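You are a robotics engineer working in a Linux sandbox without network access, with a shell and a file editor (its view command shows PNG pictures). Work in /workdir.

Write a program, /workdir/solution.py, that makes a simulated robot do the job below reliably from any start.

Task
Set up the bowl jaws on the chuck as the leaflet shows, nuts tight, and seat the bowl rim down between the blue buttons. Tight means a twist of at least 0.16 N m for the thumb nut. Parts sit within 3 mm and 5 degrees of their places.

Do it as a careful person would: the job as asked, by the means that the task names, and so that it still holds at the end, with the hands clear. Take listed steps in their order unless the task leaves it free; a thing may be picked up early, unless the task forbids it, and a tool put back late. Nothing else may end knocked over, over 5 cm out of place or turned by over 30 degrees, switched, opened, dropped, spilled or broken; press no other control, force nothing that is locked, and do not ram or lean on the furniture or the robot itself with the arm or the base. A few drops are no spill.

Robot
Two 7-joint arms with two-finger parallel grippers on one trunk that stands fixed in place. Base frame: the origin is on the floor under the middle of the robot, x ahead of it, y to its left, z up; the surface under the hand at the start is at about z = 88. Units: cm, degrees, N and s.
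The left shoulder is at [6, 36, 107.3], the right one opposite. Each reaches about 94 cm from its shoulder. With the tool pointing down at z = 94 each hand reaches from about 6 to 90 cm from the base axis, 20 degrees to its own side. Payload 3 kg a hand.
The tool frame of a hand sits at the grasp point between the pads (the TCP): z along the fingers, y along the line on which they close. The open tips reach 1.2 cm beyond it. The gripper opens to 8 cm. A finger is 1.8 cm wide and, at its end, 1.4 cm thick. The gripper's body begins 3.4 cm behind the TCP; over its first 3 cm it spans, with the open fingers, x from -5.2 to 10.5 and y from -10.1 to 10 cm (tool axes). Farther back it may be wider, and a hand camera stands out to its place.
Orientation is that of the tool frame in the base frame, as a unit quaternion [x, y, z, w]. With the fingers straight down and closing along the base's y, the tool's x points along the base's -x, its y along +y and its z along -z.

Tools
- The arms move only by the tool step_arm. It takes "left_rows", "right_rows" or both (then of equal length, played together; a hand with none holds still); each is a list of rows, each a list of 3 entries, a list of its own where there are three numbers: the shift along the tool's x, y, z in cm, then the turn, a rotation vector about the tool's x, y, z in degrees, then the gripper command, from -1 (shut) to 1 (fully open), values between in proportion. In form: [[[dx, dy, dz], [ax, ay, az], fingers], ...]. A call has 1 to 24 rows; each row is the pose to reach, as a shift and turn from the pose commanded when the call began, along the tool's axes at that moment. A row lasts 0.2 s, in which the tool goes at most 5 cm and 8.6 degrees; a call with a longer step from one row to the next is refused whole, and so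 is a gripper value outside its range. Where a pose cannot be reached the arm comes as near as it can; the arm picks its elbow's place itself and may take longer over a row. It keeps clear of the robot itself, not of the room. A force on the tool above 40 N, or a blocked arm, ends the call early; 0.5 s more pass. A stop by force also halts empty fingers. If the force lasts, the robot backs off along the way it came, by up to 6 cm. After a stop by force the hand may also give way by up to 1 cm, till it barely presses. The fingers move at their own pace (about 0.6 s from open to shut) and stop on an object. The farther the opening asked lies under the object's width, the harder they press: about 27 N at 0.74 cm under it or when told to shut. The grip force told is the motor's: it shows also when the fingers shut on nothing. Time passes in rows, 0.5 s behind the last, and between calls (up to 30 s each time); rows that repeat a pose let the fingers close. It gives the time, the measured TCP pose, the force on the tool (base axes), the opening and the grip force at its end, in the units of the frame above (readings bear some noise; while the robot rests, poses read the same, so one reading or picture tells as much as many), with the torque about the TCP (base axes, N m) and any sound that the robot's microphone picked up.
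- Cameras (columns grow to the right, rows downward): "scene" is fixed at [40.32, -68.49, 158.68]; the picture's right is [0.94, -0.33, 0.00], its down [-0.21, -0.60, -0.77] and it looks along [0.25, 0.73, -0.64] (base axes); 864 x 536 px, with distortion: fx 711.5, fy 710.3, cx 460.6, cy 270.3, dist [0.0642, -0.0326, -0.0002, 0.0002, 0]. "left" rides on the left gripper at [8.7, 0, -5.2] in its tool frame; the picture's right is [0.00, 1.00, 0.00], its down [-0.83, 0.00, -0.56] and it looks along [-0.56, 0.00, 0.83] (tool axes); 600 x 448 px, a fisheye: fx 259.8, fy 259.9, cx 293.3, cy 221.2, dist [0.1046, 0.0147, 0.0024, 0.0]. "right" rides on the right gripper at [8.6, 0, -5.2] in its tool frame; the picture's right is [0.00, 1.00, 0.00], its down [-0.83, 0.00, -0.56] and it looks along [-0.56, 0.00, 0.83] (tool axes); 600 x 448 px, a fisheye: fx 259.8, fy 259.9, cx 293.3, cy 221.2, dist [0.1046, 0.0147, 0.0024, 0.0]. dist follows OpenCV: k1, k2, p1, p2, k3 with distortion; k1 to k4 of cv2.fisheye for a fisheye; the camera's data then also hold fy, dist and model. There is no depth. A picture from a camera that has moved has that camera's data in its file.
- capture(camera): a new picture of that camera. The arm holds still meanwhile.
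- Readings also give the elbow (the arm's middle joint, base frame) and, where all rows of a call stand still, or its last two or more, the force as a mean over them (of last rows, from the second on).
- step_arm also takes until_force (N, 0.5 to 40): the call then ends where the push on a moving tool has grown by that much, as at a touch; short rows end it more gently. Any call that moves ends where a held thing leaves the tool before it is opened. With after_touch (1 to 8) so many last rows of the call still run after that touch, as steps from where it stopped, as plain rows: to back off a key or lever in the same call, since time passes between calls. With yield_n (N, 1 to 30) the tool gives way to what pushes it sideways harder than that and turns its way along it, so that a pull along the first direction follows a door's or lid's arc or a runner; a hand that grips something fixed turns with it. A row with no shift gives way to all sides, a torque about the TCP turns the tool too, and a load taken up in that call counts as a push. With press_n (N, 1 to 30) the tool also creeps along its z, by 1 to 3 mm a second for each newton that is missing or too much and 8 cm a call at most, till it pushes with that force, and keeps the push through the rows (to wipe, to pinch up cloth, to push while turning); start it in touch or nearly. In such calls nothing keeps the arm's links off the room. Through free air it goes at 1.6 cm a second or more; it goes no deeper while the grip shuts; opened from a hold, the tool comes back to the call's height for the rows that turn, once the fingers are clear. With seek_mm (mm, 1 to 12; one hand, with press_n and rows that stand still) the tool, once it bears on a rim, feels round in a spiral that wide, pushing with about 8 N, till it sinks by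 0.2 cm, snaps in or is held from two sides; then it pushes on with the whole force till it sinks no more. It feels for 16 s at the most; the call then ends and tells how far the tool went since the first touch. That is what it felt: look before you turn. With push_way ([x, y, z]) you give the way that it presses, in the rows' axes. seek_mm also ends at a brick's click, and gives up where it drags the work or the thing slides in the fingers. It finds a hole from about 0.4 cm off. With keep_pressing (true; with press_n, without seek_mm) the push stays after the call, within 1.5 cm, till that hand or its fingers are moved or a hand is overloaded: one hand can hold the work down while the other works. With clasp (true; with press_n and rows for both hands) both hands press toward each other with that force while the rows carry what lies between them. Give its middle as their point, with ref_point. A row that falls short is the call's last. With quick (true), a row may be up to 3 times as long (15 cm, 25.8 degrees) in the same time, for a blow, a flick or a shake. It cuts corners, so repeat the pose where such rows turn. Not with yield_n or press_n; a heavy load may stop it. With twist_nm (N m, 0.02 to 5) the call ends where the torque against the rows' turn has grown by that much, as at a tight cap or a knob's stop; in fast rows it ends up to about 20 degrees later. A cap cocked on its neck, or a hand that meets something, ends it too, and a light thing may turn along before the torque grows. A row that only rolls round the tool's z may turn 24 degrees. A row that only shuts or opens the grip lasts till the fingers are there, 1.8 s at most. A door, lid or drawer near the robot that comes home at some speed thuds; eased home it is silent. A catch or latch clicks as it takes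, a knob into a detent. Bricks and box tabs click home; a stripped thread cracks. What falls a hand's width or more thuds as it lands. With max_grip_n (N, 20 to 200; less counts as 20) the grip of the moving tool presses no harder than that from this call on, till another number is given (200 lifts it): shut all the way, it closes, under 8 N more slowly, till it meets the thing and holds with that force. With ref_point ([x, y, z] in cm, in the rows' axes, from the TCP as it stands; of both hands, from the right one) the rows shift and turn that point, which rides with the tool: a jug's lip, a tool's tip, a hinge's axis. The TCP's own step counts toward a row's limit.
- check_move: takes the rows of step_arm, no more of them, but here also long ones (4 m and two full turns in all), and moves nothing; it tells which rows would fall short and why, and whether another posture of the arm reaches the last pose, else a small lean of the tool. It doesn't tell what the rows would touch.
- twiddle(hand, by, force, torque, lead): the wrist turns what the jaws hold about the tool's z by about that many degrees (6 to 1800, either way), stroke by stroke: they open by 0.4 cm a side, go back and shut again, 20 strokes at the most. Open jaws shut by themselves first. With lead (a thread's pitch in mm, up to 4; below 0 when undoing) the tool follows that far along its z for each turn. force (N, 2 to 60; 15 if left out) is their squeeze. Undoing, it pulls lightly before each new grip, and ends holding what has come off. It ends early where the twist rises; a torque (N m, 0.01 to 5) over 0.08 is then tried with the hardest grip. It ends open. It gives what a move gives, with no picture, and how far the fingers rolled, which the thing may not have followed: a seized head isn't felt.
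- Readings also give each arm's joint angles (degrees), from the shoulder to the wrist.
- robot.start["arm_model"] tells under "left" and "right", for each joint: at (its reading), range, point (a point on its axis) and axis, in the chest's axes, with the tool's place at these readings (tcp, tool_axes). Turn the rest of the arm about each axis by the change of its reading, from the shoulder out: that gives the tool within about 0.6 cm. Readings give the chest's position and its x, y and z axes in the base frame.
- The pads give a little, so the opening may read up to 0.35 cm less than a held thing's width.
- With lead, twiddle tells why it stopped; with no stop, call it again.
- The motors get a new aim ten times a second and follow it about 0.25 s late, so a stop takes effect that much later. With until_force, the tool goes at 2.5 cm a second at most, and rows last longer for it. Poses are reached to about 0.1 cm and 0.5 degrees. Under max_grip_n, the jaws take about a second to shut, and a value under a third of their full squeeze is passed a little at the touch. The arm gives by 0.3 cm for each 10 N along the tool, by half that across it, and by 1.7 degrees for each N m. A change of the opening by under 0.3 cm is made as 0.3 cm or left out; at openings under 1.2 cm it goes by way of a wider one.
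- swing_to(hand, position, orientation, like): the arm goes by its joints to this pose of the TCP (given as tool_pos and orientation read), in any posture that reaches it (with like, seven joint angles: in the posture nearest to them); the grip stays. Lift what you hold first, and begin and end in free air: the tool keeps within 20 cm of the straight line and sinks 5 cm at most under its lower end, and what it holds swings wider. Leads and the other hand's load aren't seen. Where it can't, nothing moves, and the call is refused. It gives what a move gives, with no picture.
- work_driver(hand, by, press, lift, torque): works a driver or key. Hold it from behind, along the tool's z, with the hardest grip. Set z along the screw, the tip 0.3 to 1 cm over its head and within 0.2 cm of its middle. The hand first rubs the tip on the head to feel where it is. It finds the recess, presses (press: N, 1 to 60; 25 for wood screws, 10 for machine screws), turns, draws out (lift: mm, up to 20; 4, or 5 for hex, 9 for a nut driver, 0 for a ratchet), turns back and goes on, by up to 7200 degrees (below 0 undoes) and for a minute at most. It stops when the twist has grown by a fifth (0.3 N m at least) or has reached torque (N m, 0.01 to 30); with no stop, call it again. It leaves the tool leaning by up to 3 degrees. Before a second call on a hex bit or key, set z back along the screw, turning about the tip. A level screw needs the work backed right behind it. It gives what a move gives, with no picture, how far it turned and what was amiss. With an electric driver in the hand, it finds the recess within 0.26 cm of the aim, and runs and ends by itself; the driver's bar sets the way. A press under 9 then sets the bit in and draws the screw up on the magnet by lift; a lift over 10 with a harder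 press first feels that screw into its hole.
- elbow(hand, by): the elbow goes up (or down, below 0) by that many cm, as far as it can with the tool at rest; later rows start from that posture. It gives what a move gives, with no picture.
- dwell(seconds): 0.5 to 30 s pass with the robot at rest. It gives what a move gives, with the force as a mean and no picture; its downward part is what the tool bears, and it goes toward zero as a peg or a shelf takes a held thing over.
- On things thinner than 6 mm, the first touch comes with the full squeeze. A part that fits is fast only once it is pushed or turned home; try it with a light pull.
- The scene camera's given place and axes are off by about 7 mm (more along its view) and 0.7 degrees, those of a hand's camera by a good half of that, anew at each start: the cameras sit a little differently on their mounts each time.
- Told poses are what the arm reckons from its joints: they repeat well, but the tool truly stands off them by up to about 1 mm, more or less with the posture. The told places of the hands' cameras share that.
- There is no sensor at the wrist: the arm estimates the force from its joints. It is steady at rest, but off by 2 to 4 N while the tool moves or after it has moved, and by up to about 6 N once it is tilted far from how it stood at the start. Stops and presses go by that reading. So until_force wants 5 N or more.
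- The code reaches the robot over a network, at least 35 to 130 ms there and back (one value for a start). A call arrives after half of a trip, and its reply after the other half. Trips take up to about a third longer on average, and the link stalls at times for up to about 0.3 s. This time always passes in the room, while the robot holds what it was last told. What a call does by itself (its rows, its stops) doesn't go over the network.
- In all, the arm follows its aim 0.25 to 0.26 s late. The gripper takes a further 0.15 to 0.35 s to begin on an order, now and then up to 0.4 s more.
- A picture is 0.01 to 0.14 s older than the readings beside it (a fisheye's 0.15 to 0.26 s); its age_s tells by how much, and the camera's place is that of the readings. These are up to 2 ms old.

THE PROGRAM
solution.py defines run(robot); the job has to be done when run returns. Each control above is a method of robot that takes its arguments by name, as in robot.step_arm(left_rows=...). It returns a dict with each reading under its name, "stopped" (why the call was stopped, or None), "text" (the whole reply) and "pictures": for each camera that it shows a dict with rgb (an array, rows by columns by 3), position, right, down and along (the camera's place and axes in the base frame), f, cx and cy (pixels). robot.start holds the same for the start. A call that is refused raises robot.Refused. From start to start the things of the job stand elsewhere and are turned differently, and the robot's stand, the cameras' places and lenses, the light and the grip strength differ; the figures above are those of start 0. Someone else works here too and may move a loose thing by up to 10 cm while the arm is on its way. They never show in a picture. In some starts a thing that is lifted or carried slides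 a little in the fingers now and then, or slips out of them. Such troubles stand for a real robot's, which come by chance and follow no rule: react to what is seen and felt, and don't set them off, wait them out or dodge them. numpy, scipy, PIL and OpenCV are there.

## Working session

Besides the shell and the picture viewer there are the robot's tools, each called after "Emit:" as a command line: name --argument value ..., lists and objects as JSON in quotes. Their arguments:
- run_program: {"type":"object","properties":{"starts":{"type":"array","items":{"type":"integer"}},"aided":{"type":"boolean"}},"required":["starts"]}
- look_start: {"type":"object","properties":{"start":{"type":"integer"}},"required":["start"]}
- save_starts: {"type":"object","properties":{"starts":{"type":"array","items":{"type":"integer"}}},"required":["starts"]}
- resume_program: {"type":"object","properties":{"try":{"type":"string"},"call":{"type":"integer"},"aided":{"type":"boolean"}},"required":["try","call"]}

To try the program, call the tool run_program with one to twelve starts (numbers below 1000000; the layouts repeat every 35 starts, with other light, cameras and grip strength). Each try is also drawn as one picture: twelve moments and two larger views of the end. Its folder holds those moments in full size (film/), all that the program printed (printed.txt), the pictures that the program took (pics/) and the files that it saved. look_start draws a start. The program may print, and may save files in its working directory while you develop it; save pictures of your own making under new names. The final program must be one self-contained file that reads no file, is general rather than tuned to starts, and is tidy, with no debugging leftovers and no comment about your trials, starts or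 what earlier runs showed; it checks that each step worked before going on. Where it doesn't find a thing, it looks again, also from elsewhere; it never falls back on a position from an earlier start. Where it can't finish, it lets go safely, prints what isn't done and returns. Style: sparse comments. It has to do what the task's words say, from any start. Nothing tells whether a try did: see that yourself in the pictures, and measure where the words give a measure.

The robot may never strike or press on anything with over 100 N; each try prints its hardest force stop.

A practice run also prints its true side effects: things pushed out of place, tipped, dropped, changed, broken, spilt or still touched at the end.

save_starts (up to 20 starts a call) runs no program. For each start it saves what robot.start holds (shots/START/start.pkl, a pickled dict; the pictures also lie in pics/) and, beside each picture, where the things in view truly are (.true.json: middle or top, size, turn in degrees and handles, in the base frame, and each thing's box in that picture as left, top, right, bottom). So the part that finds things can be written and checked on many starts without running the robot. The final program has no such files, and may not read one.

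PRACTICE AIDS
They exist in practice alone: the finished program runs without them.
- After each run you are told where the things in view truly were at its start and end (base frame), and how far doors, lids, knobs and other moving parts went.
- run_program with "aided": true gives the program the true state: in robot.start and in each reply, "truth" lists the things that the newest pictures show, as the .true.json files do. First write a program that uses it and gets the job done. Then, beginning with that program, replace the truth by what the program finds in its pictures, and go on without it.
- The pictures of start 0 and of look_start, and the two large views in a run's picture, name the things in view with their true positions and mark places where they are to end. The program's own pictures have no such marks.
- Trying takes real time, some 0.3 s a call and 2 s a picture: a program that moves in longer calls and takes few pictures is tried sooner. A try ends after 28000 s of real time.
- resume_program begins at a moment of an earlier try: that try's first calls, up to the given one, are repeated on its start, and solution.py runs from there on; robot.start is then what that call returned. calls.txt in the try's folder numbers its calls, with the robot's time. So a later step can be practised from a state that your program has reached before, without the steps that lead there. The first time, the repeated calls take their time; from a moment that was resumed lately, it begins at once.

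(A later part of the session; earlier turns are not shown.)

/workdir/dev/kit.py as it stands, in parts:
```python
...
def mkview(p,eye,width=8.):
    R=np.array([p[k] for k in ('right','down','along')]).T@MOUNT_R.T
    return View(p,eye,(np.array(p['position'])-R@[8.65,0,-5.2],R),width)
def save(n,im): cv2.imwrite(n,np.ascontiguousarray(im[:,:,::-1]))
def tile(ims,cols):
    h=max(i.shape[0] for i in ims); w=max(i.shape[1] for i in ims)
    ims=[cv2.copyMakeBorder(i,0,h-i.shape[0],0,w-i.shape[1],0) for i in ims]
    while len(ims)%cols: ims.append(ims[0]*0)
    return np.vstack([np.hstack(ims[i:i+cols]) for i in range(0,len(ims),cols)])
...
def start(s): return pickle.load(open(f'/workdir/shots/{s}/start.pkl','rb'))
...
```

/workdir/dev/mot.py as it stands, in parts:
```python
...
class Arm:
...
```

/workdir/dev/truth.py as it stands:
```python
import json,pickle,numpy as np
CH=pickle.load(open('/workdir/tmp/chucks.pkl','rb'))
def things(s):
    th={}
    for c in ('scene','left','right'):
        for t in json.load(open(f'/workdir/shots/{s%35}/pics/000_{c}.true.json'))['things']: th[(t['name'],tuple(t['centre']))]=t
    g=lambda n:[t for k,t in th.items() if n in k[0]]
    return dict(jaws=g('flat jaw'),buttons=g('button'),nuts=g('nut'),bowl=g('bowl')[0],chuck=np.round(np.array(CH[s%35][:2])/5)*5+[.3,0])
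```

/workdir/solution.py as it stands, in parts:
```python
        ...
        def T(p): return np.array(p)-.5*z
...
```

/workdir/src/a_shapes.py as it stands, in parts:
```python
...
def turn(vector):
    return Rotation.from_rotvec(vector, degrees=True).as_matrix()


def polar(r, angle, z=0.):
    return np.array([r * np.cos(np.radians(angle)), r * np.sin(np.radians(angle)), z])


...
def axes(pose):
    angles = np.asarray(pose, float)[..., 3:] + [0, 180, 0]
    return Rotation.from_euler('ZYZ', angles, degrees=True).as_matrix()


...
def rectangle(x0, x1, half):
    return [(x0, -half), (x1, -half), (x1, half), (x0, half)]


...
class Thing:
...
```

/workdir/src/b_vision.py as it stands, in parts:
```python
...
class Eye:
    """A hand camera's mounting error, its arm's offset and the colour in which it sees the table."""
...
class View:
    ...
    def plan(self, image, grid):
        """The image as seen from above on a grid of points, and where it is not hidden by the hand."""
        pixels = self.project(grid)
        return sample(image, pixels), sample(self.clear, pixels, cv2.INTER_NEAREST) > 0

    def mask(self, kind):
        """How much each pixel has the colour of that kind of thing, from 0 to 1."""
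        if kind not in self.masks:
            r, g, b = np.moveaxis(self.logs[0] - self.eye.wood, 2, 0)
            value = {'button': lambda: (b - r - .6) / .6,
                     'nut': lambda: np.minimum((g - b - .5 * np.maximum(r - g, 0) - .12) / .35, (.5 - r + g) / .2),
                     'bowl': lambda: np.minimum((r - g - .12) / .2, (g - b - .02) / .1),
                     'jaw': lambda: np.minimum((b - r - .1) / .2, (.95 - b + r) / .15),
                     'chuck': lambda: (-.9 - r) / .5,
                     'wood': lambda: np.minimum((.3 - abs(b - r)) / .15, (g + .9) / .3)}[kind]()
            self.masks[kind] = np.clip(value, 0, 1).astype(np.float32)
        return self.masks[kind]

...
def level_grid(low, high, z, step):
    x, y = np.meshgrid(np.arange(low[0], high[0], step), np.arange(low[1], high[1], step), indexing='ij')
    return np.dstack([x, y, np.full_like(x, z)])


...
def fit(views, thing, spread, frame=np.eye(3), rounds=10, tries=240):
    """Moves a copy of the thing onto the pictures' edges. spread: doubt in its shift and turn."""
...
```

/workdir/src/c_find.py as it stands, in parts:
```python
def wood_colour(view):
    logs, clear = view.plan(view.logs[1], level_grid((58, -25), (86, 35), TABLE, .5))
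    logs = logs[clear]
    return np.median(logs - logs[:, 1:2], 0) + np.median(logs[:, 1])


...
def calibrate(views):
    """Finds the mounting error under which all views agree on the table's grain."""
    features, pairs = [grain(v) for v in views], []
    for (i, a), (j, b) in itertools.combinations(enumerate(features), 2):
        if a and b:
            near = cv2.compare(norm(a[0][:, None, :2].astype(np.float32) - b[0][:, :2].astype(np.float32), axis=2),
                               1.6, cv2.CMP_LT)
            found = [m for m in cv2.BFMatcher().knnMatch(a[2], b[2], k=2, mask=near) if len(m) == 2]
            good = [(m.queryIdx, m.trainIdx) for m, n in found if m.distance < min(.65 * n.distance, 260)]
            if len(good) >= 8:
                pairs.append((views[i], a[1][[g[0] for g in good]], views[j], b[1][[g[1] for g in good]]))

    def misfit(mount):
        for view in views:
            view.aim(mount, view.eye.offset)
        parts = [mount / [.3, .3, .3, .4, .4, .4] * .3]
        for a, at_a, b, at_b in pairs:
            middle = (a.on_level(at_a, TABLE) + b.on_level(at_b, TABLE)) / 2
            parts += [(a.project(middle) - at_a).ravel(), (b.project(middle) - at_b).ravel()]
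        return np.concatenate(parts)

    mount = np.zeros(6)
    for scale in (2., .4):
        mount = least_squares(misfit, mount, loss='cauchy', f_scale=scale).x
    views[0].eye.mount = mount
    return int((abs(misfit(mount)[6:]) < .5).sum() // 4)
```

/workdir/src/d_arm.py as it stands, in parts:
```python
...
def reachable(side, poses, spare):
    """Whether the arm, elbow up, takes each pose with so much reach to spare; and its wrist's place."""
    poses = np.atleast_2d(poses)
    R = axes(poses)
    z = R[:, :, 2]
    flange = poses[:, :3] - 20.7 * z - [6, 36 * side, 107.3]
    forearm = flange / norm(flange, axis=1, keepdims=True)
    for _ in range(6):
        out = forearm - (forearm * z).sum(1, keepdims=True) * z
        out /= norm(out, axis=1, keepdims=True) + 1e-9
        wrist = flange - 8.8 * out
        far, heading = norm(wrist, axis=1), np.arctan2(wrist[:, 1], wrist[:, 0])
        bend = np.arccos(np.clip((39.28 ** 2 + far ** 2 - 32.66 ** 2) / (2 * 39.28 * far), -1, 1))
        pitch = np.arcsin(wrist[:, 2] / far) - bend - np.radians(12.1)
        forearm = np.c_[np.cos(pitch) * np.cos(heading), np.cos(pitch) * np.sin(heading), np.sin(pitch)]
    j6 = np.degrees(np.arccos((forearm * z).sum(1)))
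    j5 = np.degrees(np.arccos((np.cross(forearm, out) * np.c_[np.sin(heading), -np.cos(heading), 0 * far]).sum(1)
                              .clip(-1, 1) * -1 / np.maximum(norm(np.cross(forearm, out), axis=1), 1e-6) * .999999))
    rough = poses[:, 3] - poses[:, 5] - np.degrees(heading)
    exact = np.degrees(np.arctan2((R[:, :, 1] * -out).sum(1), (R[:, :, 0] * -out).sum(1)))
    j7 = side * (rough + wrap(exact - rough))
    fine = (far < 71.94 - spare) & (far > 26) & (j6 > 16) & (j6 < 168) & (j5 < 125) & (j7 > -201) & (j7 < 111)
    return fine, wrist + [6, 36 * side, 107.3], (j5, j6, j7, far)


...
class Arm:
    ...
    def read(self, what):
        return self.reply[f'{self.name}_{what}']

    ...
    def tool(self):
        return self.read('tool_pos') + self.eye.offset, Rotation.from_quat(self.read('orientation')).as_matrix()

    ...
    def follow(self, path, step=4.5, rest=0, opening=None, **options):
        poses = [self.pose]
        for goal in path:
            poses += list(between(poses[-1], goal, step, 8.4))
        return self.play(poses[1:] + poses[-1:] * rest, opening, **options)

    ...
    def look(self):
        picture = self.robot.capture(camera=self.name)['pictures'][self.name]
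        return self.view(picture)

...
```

```bash
cd /workdir/src; python - <<'E'
s=open('d_arm.py').read()
a=s.index("    j5 = "); b=s.index("    rough = ")
s=s[:a]+"    j5 = np.degrees(np.arccos((np.cross(out, z) * np.c_[-np.sin(heading), np.cos(heading), 0 * far]).sum(1)))\n"+s[b:]
s=s.replace("j6 = np.degrees(np.arccos((forearm * z).sum(1)))","j6 = np.degrees(np.arccos((forearm * z).sum(1) * .999999))")
open('d_arm.py','w').write(s)
s=open('c_find.py').read()
s=s.replace("loss='cauchy', f_scale=scale).x","bounds=(-2, 2), loss='cauchy', f_scale=scale).x")
s+='''

def match_shape(views, kind, polygons, z, angles, low, high, border=1.4, step=.35):
    """Places of a flat shape of the kind's colour on other ground, best first, as (score, x, y, yaw)."""
    grid, half = level_grid(np.array(low) - 25, np.array(high) + 25, z, step), int(24 / step)
    total, weight = 0, 1e-6
    for view in views:
        mask, clear = view.plan(1 - view.mask('wood') if kind == 'leaflet' else view.mask(kind), grid)
        near = clear * (view.p[2] - z) / norm(grid - view.p, axis=2) ** 3
        total, weight = total + mask * near, weight + near
    image, scores = np.float32(total / weight), []
    for angle in angles:
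        shape = np.zeros((2 * half + 1,) * 2, np.float32)
        for polygon in polygons:
            corners = np.array(polygon) @ turn(UP * angle)[:2, :2].T / step + half
            cv2.fillPoly(shape, [np.int32(corners[:, ::-1] * 16)], 1., shift=4)
        around = cv2.dilate(shape, cv2.getStructuringElement(cv2.MORPH_ELLIPSE, (2 * int(border / step) + 1,) * 2))
        around -= shape
        if kind == 'leaflet':
            around[half + np.int32(np.arange(-half, half + 1) * -np.tan(np.radians(angle)) + 2 / step)
                   < np.arange(2 * half + 1)[:, None]] = 0
        scores.append(cv2.matchTemplate(image, shape / shape.sum() - around / around.sum(), cv2.TM_CCORR))
    best, which = np.max(scores, 0), np.argmax(scores, 0)
    peaks = np.argwhere(best == cv2.dilate(best, np.ones((2 * int(3 / step) + 1,) * 2)))
    found = [(best[i, j], *grid[i + half, j + half, :2], angles[which[i, j]]) for i, j in peaks]
    return sorted(found, reverse=True)


def find_chuck(views):
    cross = [rectangle(-7.5, -1.2, 1.1), rectangle(1.2, 7.5, 1.1)]
    cross += [np.array(p)[:, ::-1] for p in cross]
    guesses = match_shape(views, 'chuck', cross, SLIDE, range(-45, 45, 9), (50, -35), (95, 40))[:3]
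    found = [Thing('chuck', (x, y, TABLE), turn(UP * yaw)) for _, x, y, yaw in guesses]
    return max((fit([v], c, (.8, .8, 0, 0, 0, 5)) for c in found for v in views), key=lambda c: c.score)


def find_leaflet(views, chuck):
    low, high = chuck.p[:2] + [12, -30], chuck.p[:2] + [28, 30]
    _, x, y, yaw = match_shape(views, 'leaflet', [rectangle(0, 2, 21)], TABLE, range(-12, 13, 2), low, high, 2.5)[0]
    return Thing('leaflet', (x, y, TABLE), turn(UP * yaw))
'''
open('c_find.py','w').write(s)
s=open('b_vision.py').read()
s=s.replace("(-.9 - r) / .5,","(-.4 - r) / .9,")
open('b_vision.py','w').write(s)
E
cd /workdir; cat > tmp/a.py <<'E'
import sys; sys.path.insert(0,'/workdir/dev')
from kit import *
from truth import things
for i in range(35):
    s=start(i); V=[]; t=time.time()
    for h in ('left','right'):
        e=Eye(); v=mkview(s['pictures'][h],e); e.wood=wood_colour(v); V.append(v)
    c=find_chuck(V); l=find_leaflet(V,c); T=things(i)
    J=match_shape(V[:1],'jaw',[SECTOR],TABLE+.8,range(-180,180,10),c.p[:2]+[-22,-55],c.p[:2]+[38,52])
    err=[min(norm(np.array([x,y])+polar(6.35,a)[:2]-j['centre'][:2]) for j in T['jaws']) for sc,x,y,a in J[:7]]
    print(i,(c.p[:2]-T['chuck']).round(1),round(c.yaw,1),round(c.score,2),'leaf',(l.p-c.p)[:2].round(1),round(l.yaw),'jaws',' '.join(f'{j[0]:.2f}/{e:.1f}' for j,e in zip(J,err)),round(time.time()-t,1))
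E
python tmp/a.py
```

```text
0 [0.4 0.1] -0.1 0.53 leaf [17.5 -6.7] 0 jaws 0.91/0.4 0.80/0.4 0.78/0.2 0.69/1.0 0.67/1.1 0.64/1.0 0.62/1.0 0.3
1 [ 0.8 -0.1] 0.8 0.53 leaf [ 17.5 -11.6] 0 jaws 0.88/0.3 0.80/0.4 0.77/0.2 0.69/0.8 0.68/0.9 0.65/0.4 0.64/0.7 0.2
2 [0.  0.4] -0.0 0.53 leaf [ 17.5 -12.6] 0 jaws 0.90/0.5 0.80/0.6 0.79/0.6 0.69/0.3 0.68/1.2 0.67/1.1 0.64/1.0 0.3
3 [ 0.6 -0.3] 0.4 0.53 leaf [17.5 -7. ] 2 jaws 0.91/0.2 0.80/0.6 0.71/0.4 0.69/0.6 0.68/0.7 0.62/0.4 0.62/0.3 0.3
4 [ 0.5 -0.6] -0.5 0.53 leaf [18.2 -8.1] 2 jaws 0.85/0.6 0.71/0.8 0.71/0.5 0.69/1.2 0.67/1.2 0.60/15.2 0.58/1.0 0.3
5 [ 0.2 -0.2] 0.2 0.53 leaf [17.5 -7.7] 0 jaws 0.87/0.7 0.81/0.3 0.74/0.6 0.69/1.1 0.68/1.1 0.66/1.0 0.63/0.5 0.3
6 [-0.3  0.7] -0.2 0.54 leaf [18.9 -8.8] 2 jaws 0.85/0.9 0.73/1.0 0.69/0.9 0.66/0.6 0.65/1.1 0.64/0.9 0.61/0.3 0.3
7 [-0.  -0.6] 0.3 0.53 leaf [18.2 -7.7] 0 jaws 0.89/0.7 0.82/0.8 0.79/0.6 0.69/0.5 0.69/1.4 0.67/1.1 0.65/1.4 0.3
8 [ 0.2 -0.4] 0.3 0.53 leaf [ 18.2 -10.9] 2 jaws 0.90/0.2 0.79/0.3 0.74/0.2 0.68/0.9 0.67/0.8 0.66/19.3 0.66/0.9 0.3
9 [-0.1 -0.9] 0.0 0.52 leaf [17.1 -9.8] 0 jaws 0.86/0.9 0.84/1.1 0.77/1.2 0.67/1.7 0.67/1.6 0.66/1.7 0.64/1.6 0.3
10 [0.1 0.4] 0.4 0.54 leaf [17.1 -9.1] 0 jaws 0.88/0.1 0.68/0.2 0.68/0.8 0.67/0.4 0.66/0.4 0.58/16.6 0.56/16.7 0.3
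11 [0.7 0.4] -0.3 0.52 leaf [ 17.1 -16.1] 2 jaws 0.85/0.8 0.76/1.2 0.68/1.3 0.67/1.4 0.65/0.8 0.64/1.9 0.62/1.4 0.2
12 [0.  0.1] 0.6 0.53 leaf [18.2 -8.1] 0 jaws 0.90/0.2 0.70/0.2 0.70/0.3 0.68/0.8 0.67/0.8 0.64/0.4 0.61/18.2 0.3
13 [ 0.5 -1.1] 0.1 0.54 leaf [ 16.8 -10.5] 0 jaws 0.88/0.7 0.77/0.4 0.74/0.3 0.70/0.7 0.68/0.5 0.63/0.2 0.62/0.3 0.3
14 [-0.3  0.4] -0.5 0.54 leaf [17.5 -8.8] 0 jaws 0.85/0.3 0.72/0.7 0.68/0.3 0.67/0.9 0.66/0.9 0.60/0.9 0.58/0.4 0.3
15 [0.8 0.8] 0.0 0.53 leaf [ 17.8 -13.3] 4 jaws 0.87/0.4 0.77/0.9 0.74/0.4 0.72/0.8 0.69/1.1 0.68/0.9 0.64/1.2 0.3
16 [-0.1  0.1] -0.3 0.53 leaf [ 17.1 -11.9] 4 jaws 0.88/0.1 0.68/0.7 0.66/0.7 0.66/0.2 0.60/0.2 0.59/14.4 0.55/0.2 0.2
17 [-0.1 -0.6] 0.5 0.53 leaf [18.5 -7.7] 0 jaws 0.92/0.4 0.88/0.3 0.82/0.3 0.72/0.5 0.71/1.0 0.69/0.9 0.66/0.6 0.3
18 [ 0.5 -0.1] -0.1 0.53 leaf [17.8 -7.7] 0 jaws 0.81/0.9 0.72/1.7 0.70/0.8 0.64/0.8 0.62/1.5 0.62/1.4 0.62/1.6 0.3
19 [ 0.  -0.2] -0.1 0.52 leaf [17.1 -7.4] 0 jaws 0.89/0.9 0.81/0.9 0.78/0.4 0.68/1.1 0.67/0.9 0.67/1.0 0.67/1.2 0.3
20 [ 0.1 -0.2] 0.1 0.53 leaf [16.8 -6.3] 0 jaws 0.91/0.5 0.78/0.4 0.78/0.3 0.68/0.7 0.68/0.7 0.62/1.0 0.61/0.8 0.3
21 [-0.5 -0.8] -0.5 0.53 leaf [17.8 -9.5] 0 jaws 0.89/0.2 0.76/0.3 0.71/0.2 0.68/0.7 0.66/0.4 0.61/0.2 0.60/0.9 0.3
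22 [-0.4 -0.2] -0.2 0.52 leaf [18.2 -8.1] 0 jaws 0.89/0.8 0.73/0.5 0.73/0.6 0.68/0.7 0.68/1.2 0.65/0.5 0.59/17.3 0.3
23 [-0.  -0.7] -0.6 0.54 leaf [ 17.1 -11.6] 2 jaws 0.89/0.9 0.73/0.8 0.68/1.4 0.68/1.2 0.67/1.0 0.58/0.6 0.57/1.0 0.3
24 [-0.1 -1.1] -0.1 0.54 leaf [18.5 -7.4] 0 jaws 0.88/0.5 0.85/0.8 0.83/0.3 0.69/1.2 0.69/1.3 0.67/0.9 0.66/0.9 0.3
25 [-0.6  0.3] 0.1 0.54 leaf [18.2 -8.4] 2 jaws 0.84/0.8 0.68/1.0 0.67/1.3 0.63/1.0 0.63/0.7 0.58/14.0 0.54/1.1 0.3
26 [-0.6  0. ] -0.2 0.53 leaf [ 17.1 -11.6] 0 jaws 0.87/0.8 0.80/0.5 0.79/1.1 0.68/1.3 0.68/1.3 0.65/1.3 0.64/1.3 0.3
27 [-0.1 -0.7] -0.5 0.53 leaf [17.1 -8.1] 0 jaws 0.90/0.7 0.68/0.3 0.68/0.4 0.68/0.9 0.67/1.0 0.58/0.3 0.58/12.9 0.3
28 [-0.3 -0.3] 0.4 0.54 leaf [18.2 -8.4] 0 jaws 0.86/0.7 0.83/0.7 0.73/0.7 0.68/1.2 0.67/1.2 0.67/1.3 0.65/1.5 0.3
29 [-0.3 -0.1] 0.2 0.54 leaf [17.8 -8.8] 2 jaws 0.92/0.3 0.86/0.5 0.81/0.3 0.69/0.9 0.69/0.5 0.68/0.3 0.63/0.3 0.3
30 [-0.1  0.5] -0.5 0.54 leaf [17.8 -8.4] 0 jaws 0.81/0.5 0.65/0.5 0.65/1.1 0.62/1.1 0.59/0.5 0.59/14.9 0.56/0.6 0.3
31 [ 0.  -0.6] -0.2 0.53 leaf [17.8 -7.4] 2 jaws 0.91/0.9 0.85/0.7 0.80/0.9 0.69/1.4 0.69/1.3 0.66/0.9 0.66/1.4 0.3
32 [0.2 0. ] -0.6 0.52 leaf [17.5 -8.4] 0 jaws 0.88/0.6 0.82/0.4 0.82/1.0 0.77/0.7 0.69/1.3 0.69/1.3 0.67/1.6 0.3
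33 [-0.2 -0.5] -0.4 0.53 leaf [18.2 -9.1] 2 jaws 0.88/0.7 0.74/0.8 0.72/0.5 0.69/0.8 0.67/1.1 0.66/1.2 0.60/1.5 0.3
34 [0.9 0.7] 0.3 0.53 leaf [ 17.8 -10.9] 0 jaws 0.89/0.3 0.84/0.2 0.76/0.4 0.70/0.9 0.68/0.7 0.64/0.3 0.64/0.6 0.3
```

```bash
cd /workdir; cat > tmp/a.py <<'E'
import sys; sys.path.insert(0,'/workdir/dev')
from kit import *
ims=[]
for i,h in ((4,'left'),(25,'left'),(27,'right'),(8,'right')):
    s=start(i); e=Eye(); v=mkview(s['pictures'][h],e); e.wood=wood_colour(v)
    m=np.dstack([np.maximum(v.mask('bowl'),v.mask('nut')),np.maximum(v.mask('nut'),.0),v.mask('button')])
    m=np.maximum(m,.5*v.mask('jaw')[...,None])*(.4+.6*v.clear[...,None])
    ims+=[v.picture['rgb'][:380],(m*255).astype(np.uint8)[:380],np.uint8(np.dstack([v.mask('wood')]*3)*255)[:380]]
save('/workdir/tmp/s.png',tile(ims,3))
E
python tmp/a.py
```

```text
(no output)
```

View /workdir/tmp/s.png

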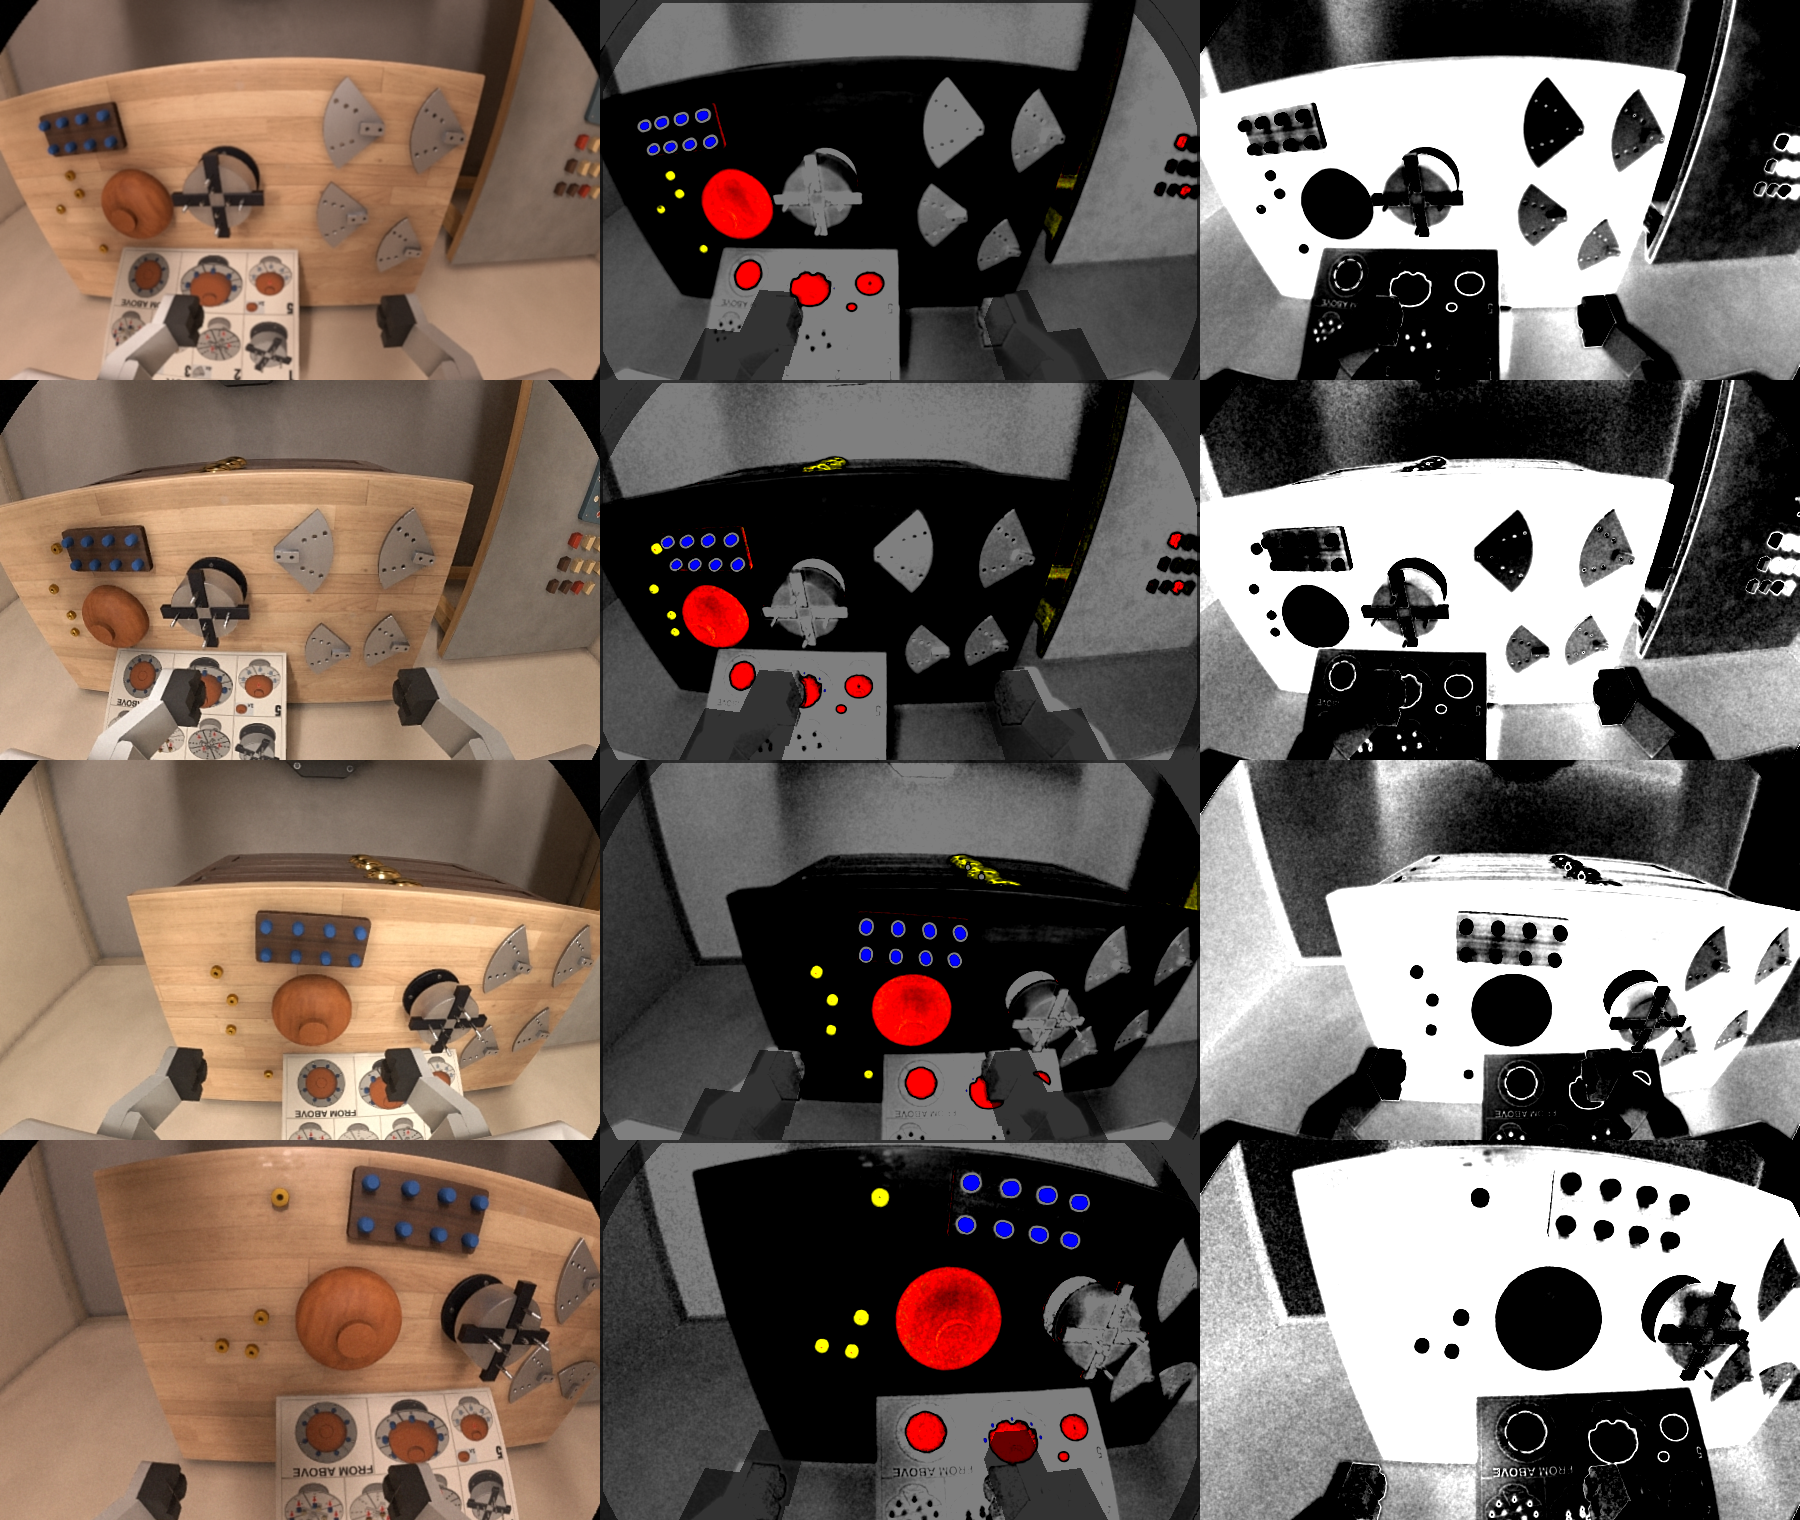

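```bash
cd /workdir; python - <<'E'
s=open('src/b_vision.py').read()
s=s.replace("np.minimum((b - r - .1) / .2, (.95 - b + r) / .15)","np.minimum((b - r - .05) / .12, (.95 - b + r) / .15)")
s=s.replace("np.minimum((.3 - abs(b - r)) / .15, (g + .9) / .3)","np.minimum((.18 - abs(b - r)) / .08, (g + .9) / .3)")
s=s.replace("np.minimum((r - g - .12) / .2, (g - b - .02) / .1)","np.minimum((r - g - .08) / .2, (g - b + .02) / .08)")
open('src/b_vision.py','w').write(s)
E
cat > tmp/collect.py <<'E'


import pickle
def run(robot):
    arms=[Arm(robot,'left'),Arm(robot,'right')]; log=[]
    V=[a.view(robot.start['pictures'][a.name]) for a in arms]
    for a,v in zip(arms,V): a.eye.wood=wood_colour(v); log.append((a.name,v.picture,v.tool,v.width))
    c=find_chuck(V); print(c.p)
    arms[1].follow([[38,-48,120,0,0,0]])
    for a in arms:
        s=a.side; A=c.p[:2]+[-3,30*s]; B=c.p[:2]+[-2,2*s]; S=np.array([6,36*s]); B=S+(B-S)*min(1,74/norm(B-S))
        for q in ([*A,110,0],[*A,110,-130*s],[*A,97,-130*s],[*A,97,0],[*A,97,70*s],[*B,106,40*s],[*B,106,-100*s]):
            q=np.r_[q,0,0]; path=[q] if q[2]!=106 else [np.r_[a.pose[:2],106,a.pose[3:]],q]
            st=a.follow(path,rest=2); v=a.look(); log.append((a.name,v.picture,v.tool,v.width))
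            print(a.name,st,(a.tool[0]-q[:3]).round(2),Rotation.from_matrix(axes(q).T@a.tool[1]).as_rotvec(degrees=True).round(2),a.read('joint angles'),np.round(reachable(s,q,0)[2],1).ravel(),a.read('wrist_force'),a.reply['time'])
        p,R=a.commanded
        rows=[[((np.array(q[:3])-p)@R).tolist(),Rotation.from_matrix(R.T@axes(q)).as_rotvec(degrees=True).tolist(),1] for q in ([70,10*s,106,-100*s,0,0],[84,10*s,106,-100*s,0,0],[70,10*s,106,-200*s,0,0],[70,10*s,106,-260*s,0,0])]
        r=robot.check_move(**{a.name+'_rows':rows}); print({k:v for k,v in r.items() if k!='pictures'})
        r=robot.check_move(**{a.name+'_rows':rows[:1]}); print({k:v for k,v in r.items() if k!='pictures'})
        a.follow([np.r_[a.pose[:2],112,a.pose[3:]],[38,48*s,120,0,0,0]])
    pickle.dump(log,open('views.pkl','wb'))
E
cat src/[a-z]_*.py tmp/collect.py > solution.py
```

```text
(no output)
```

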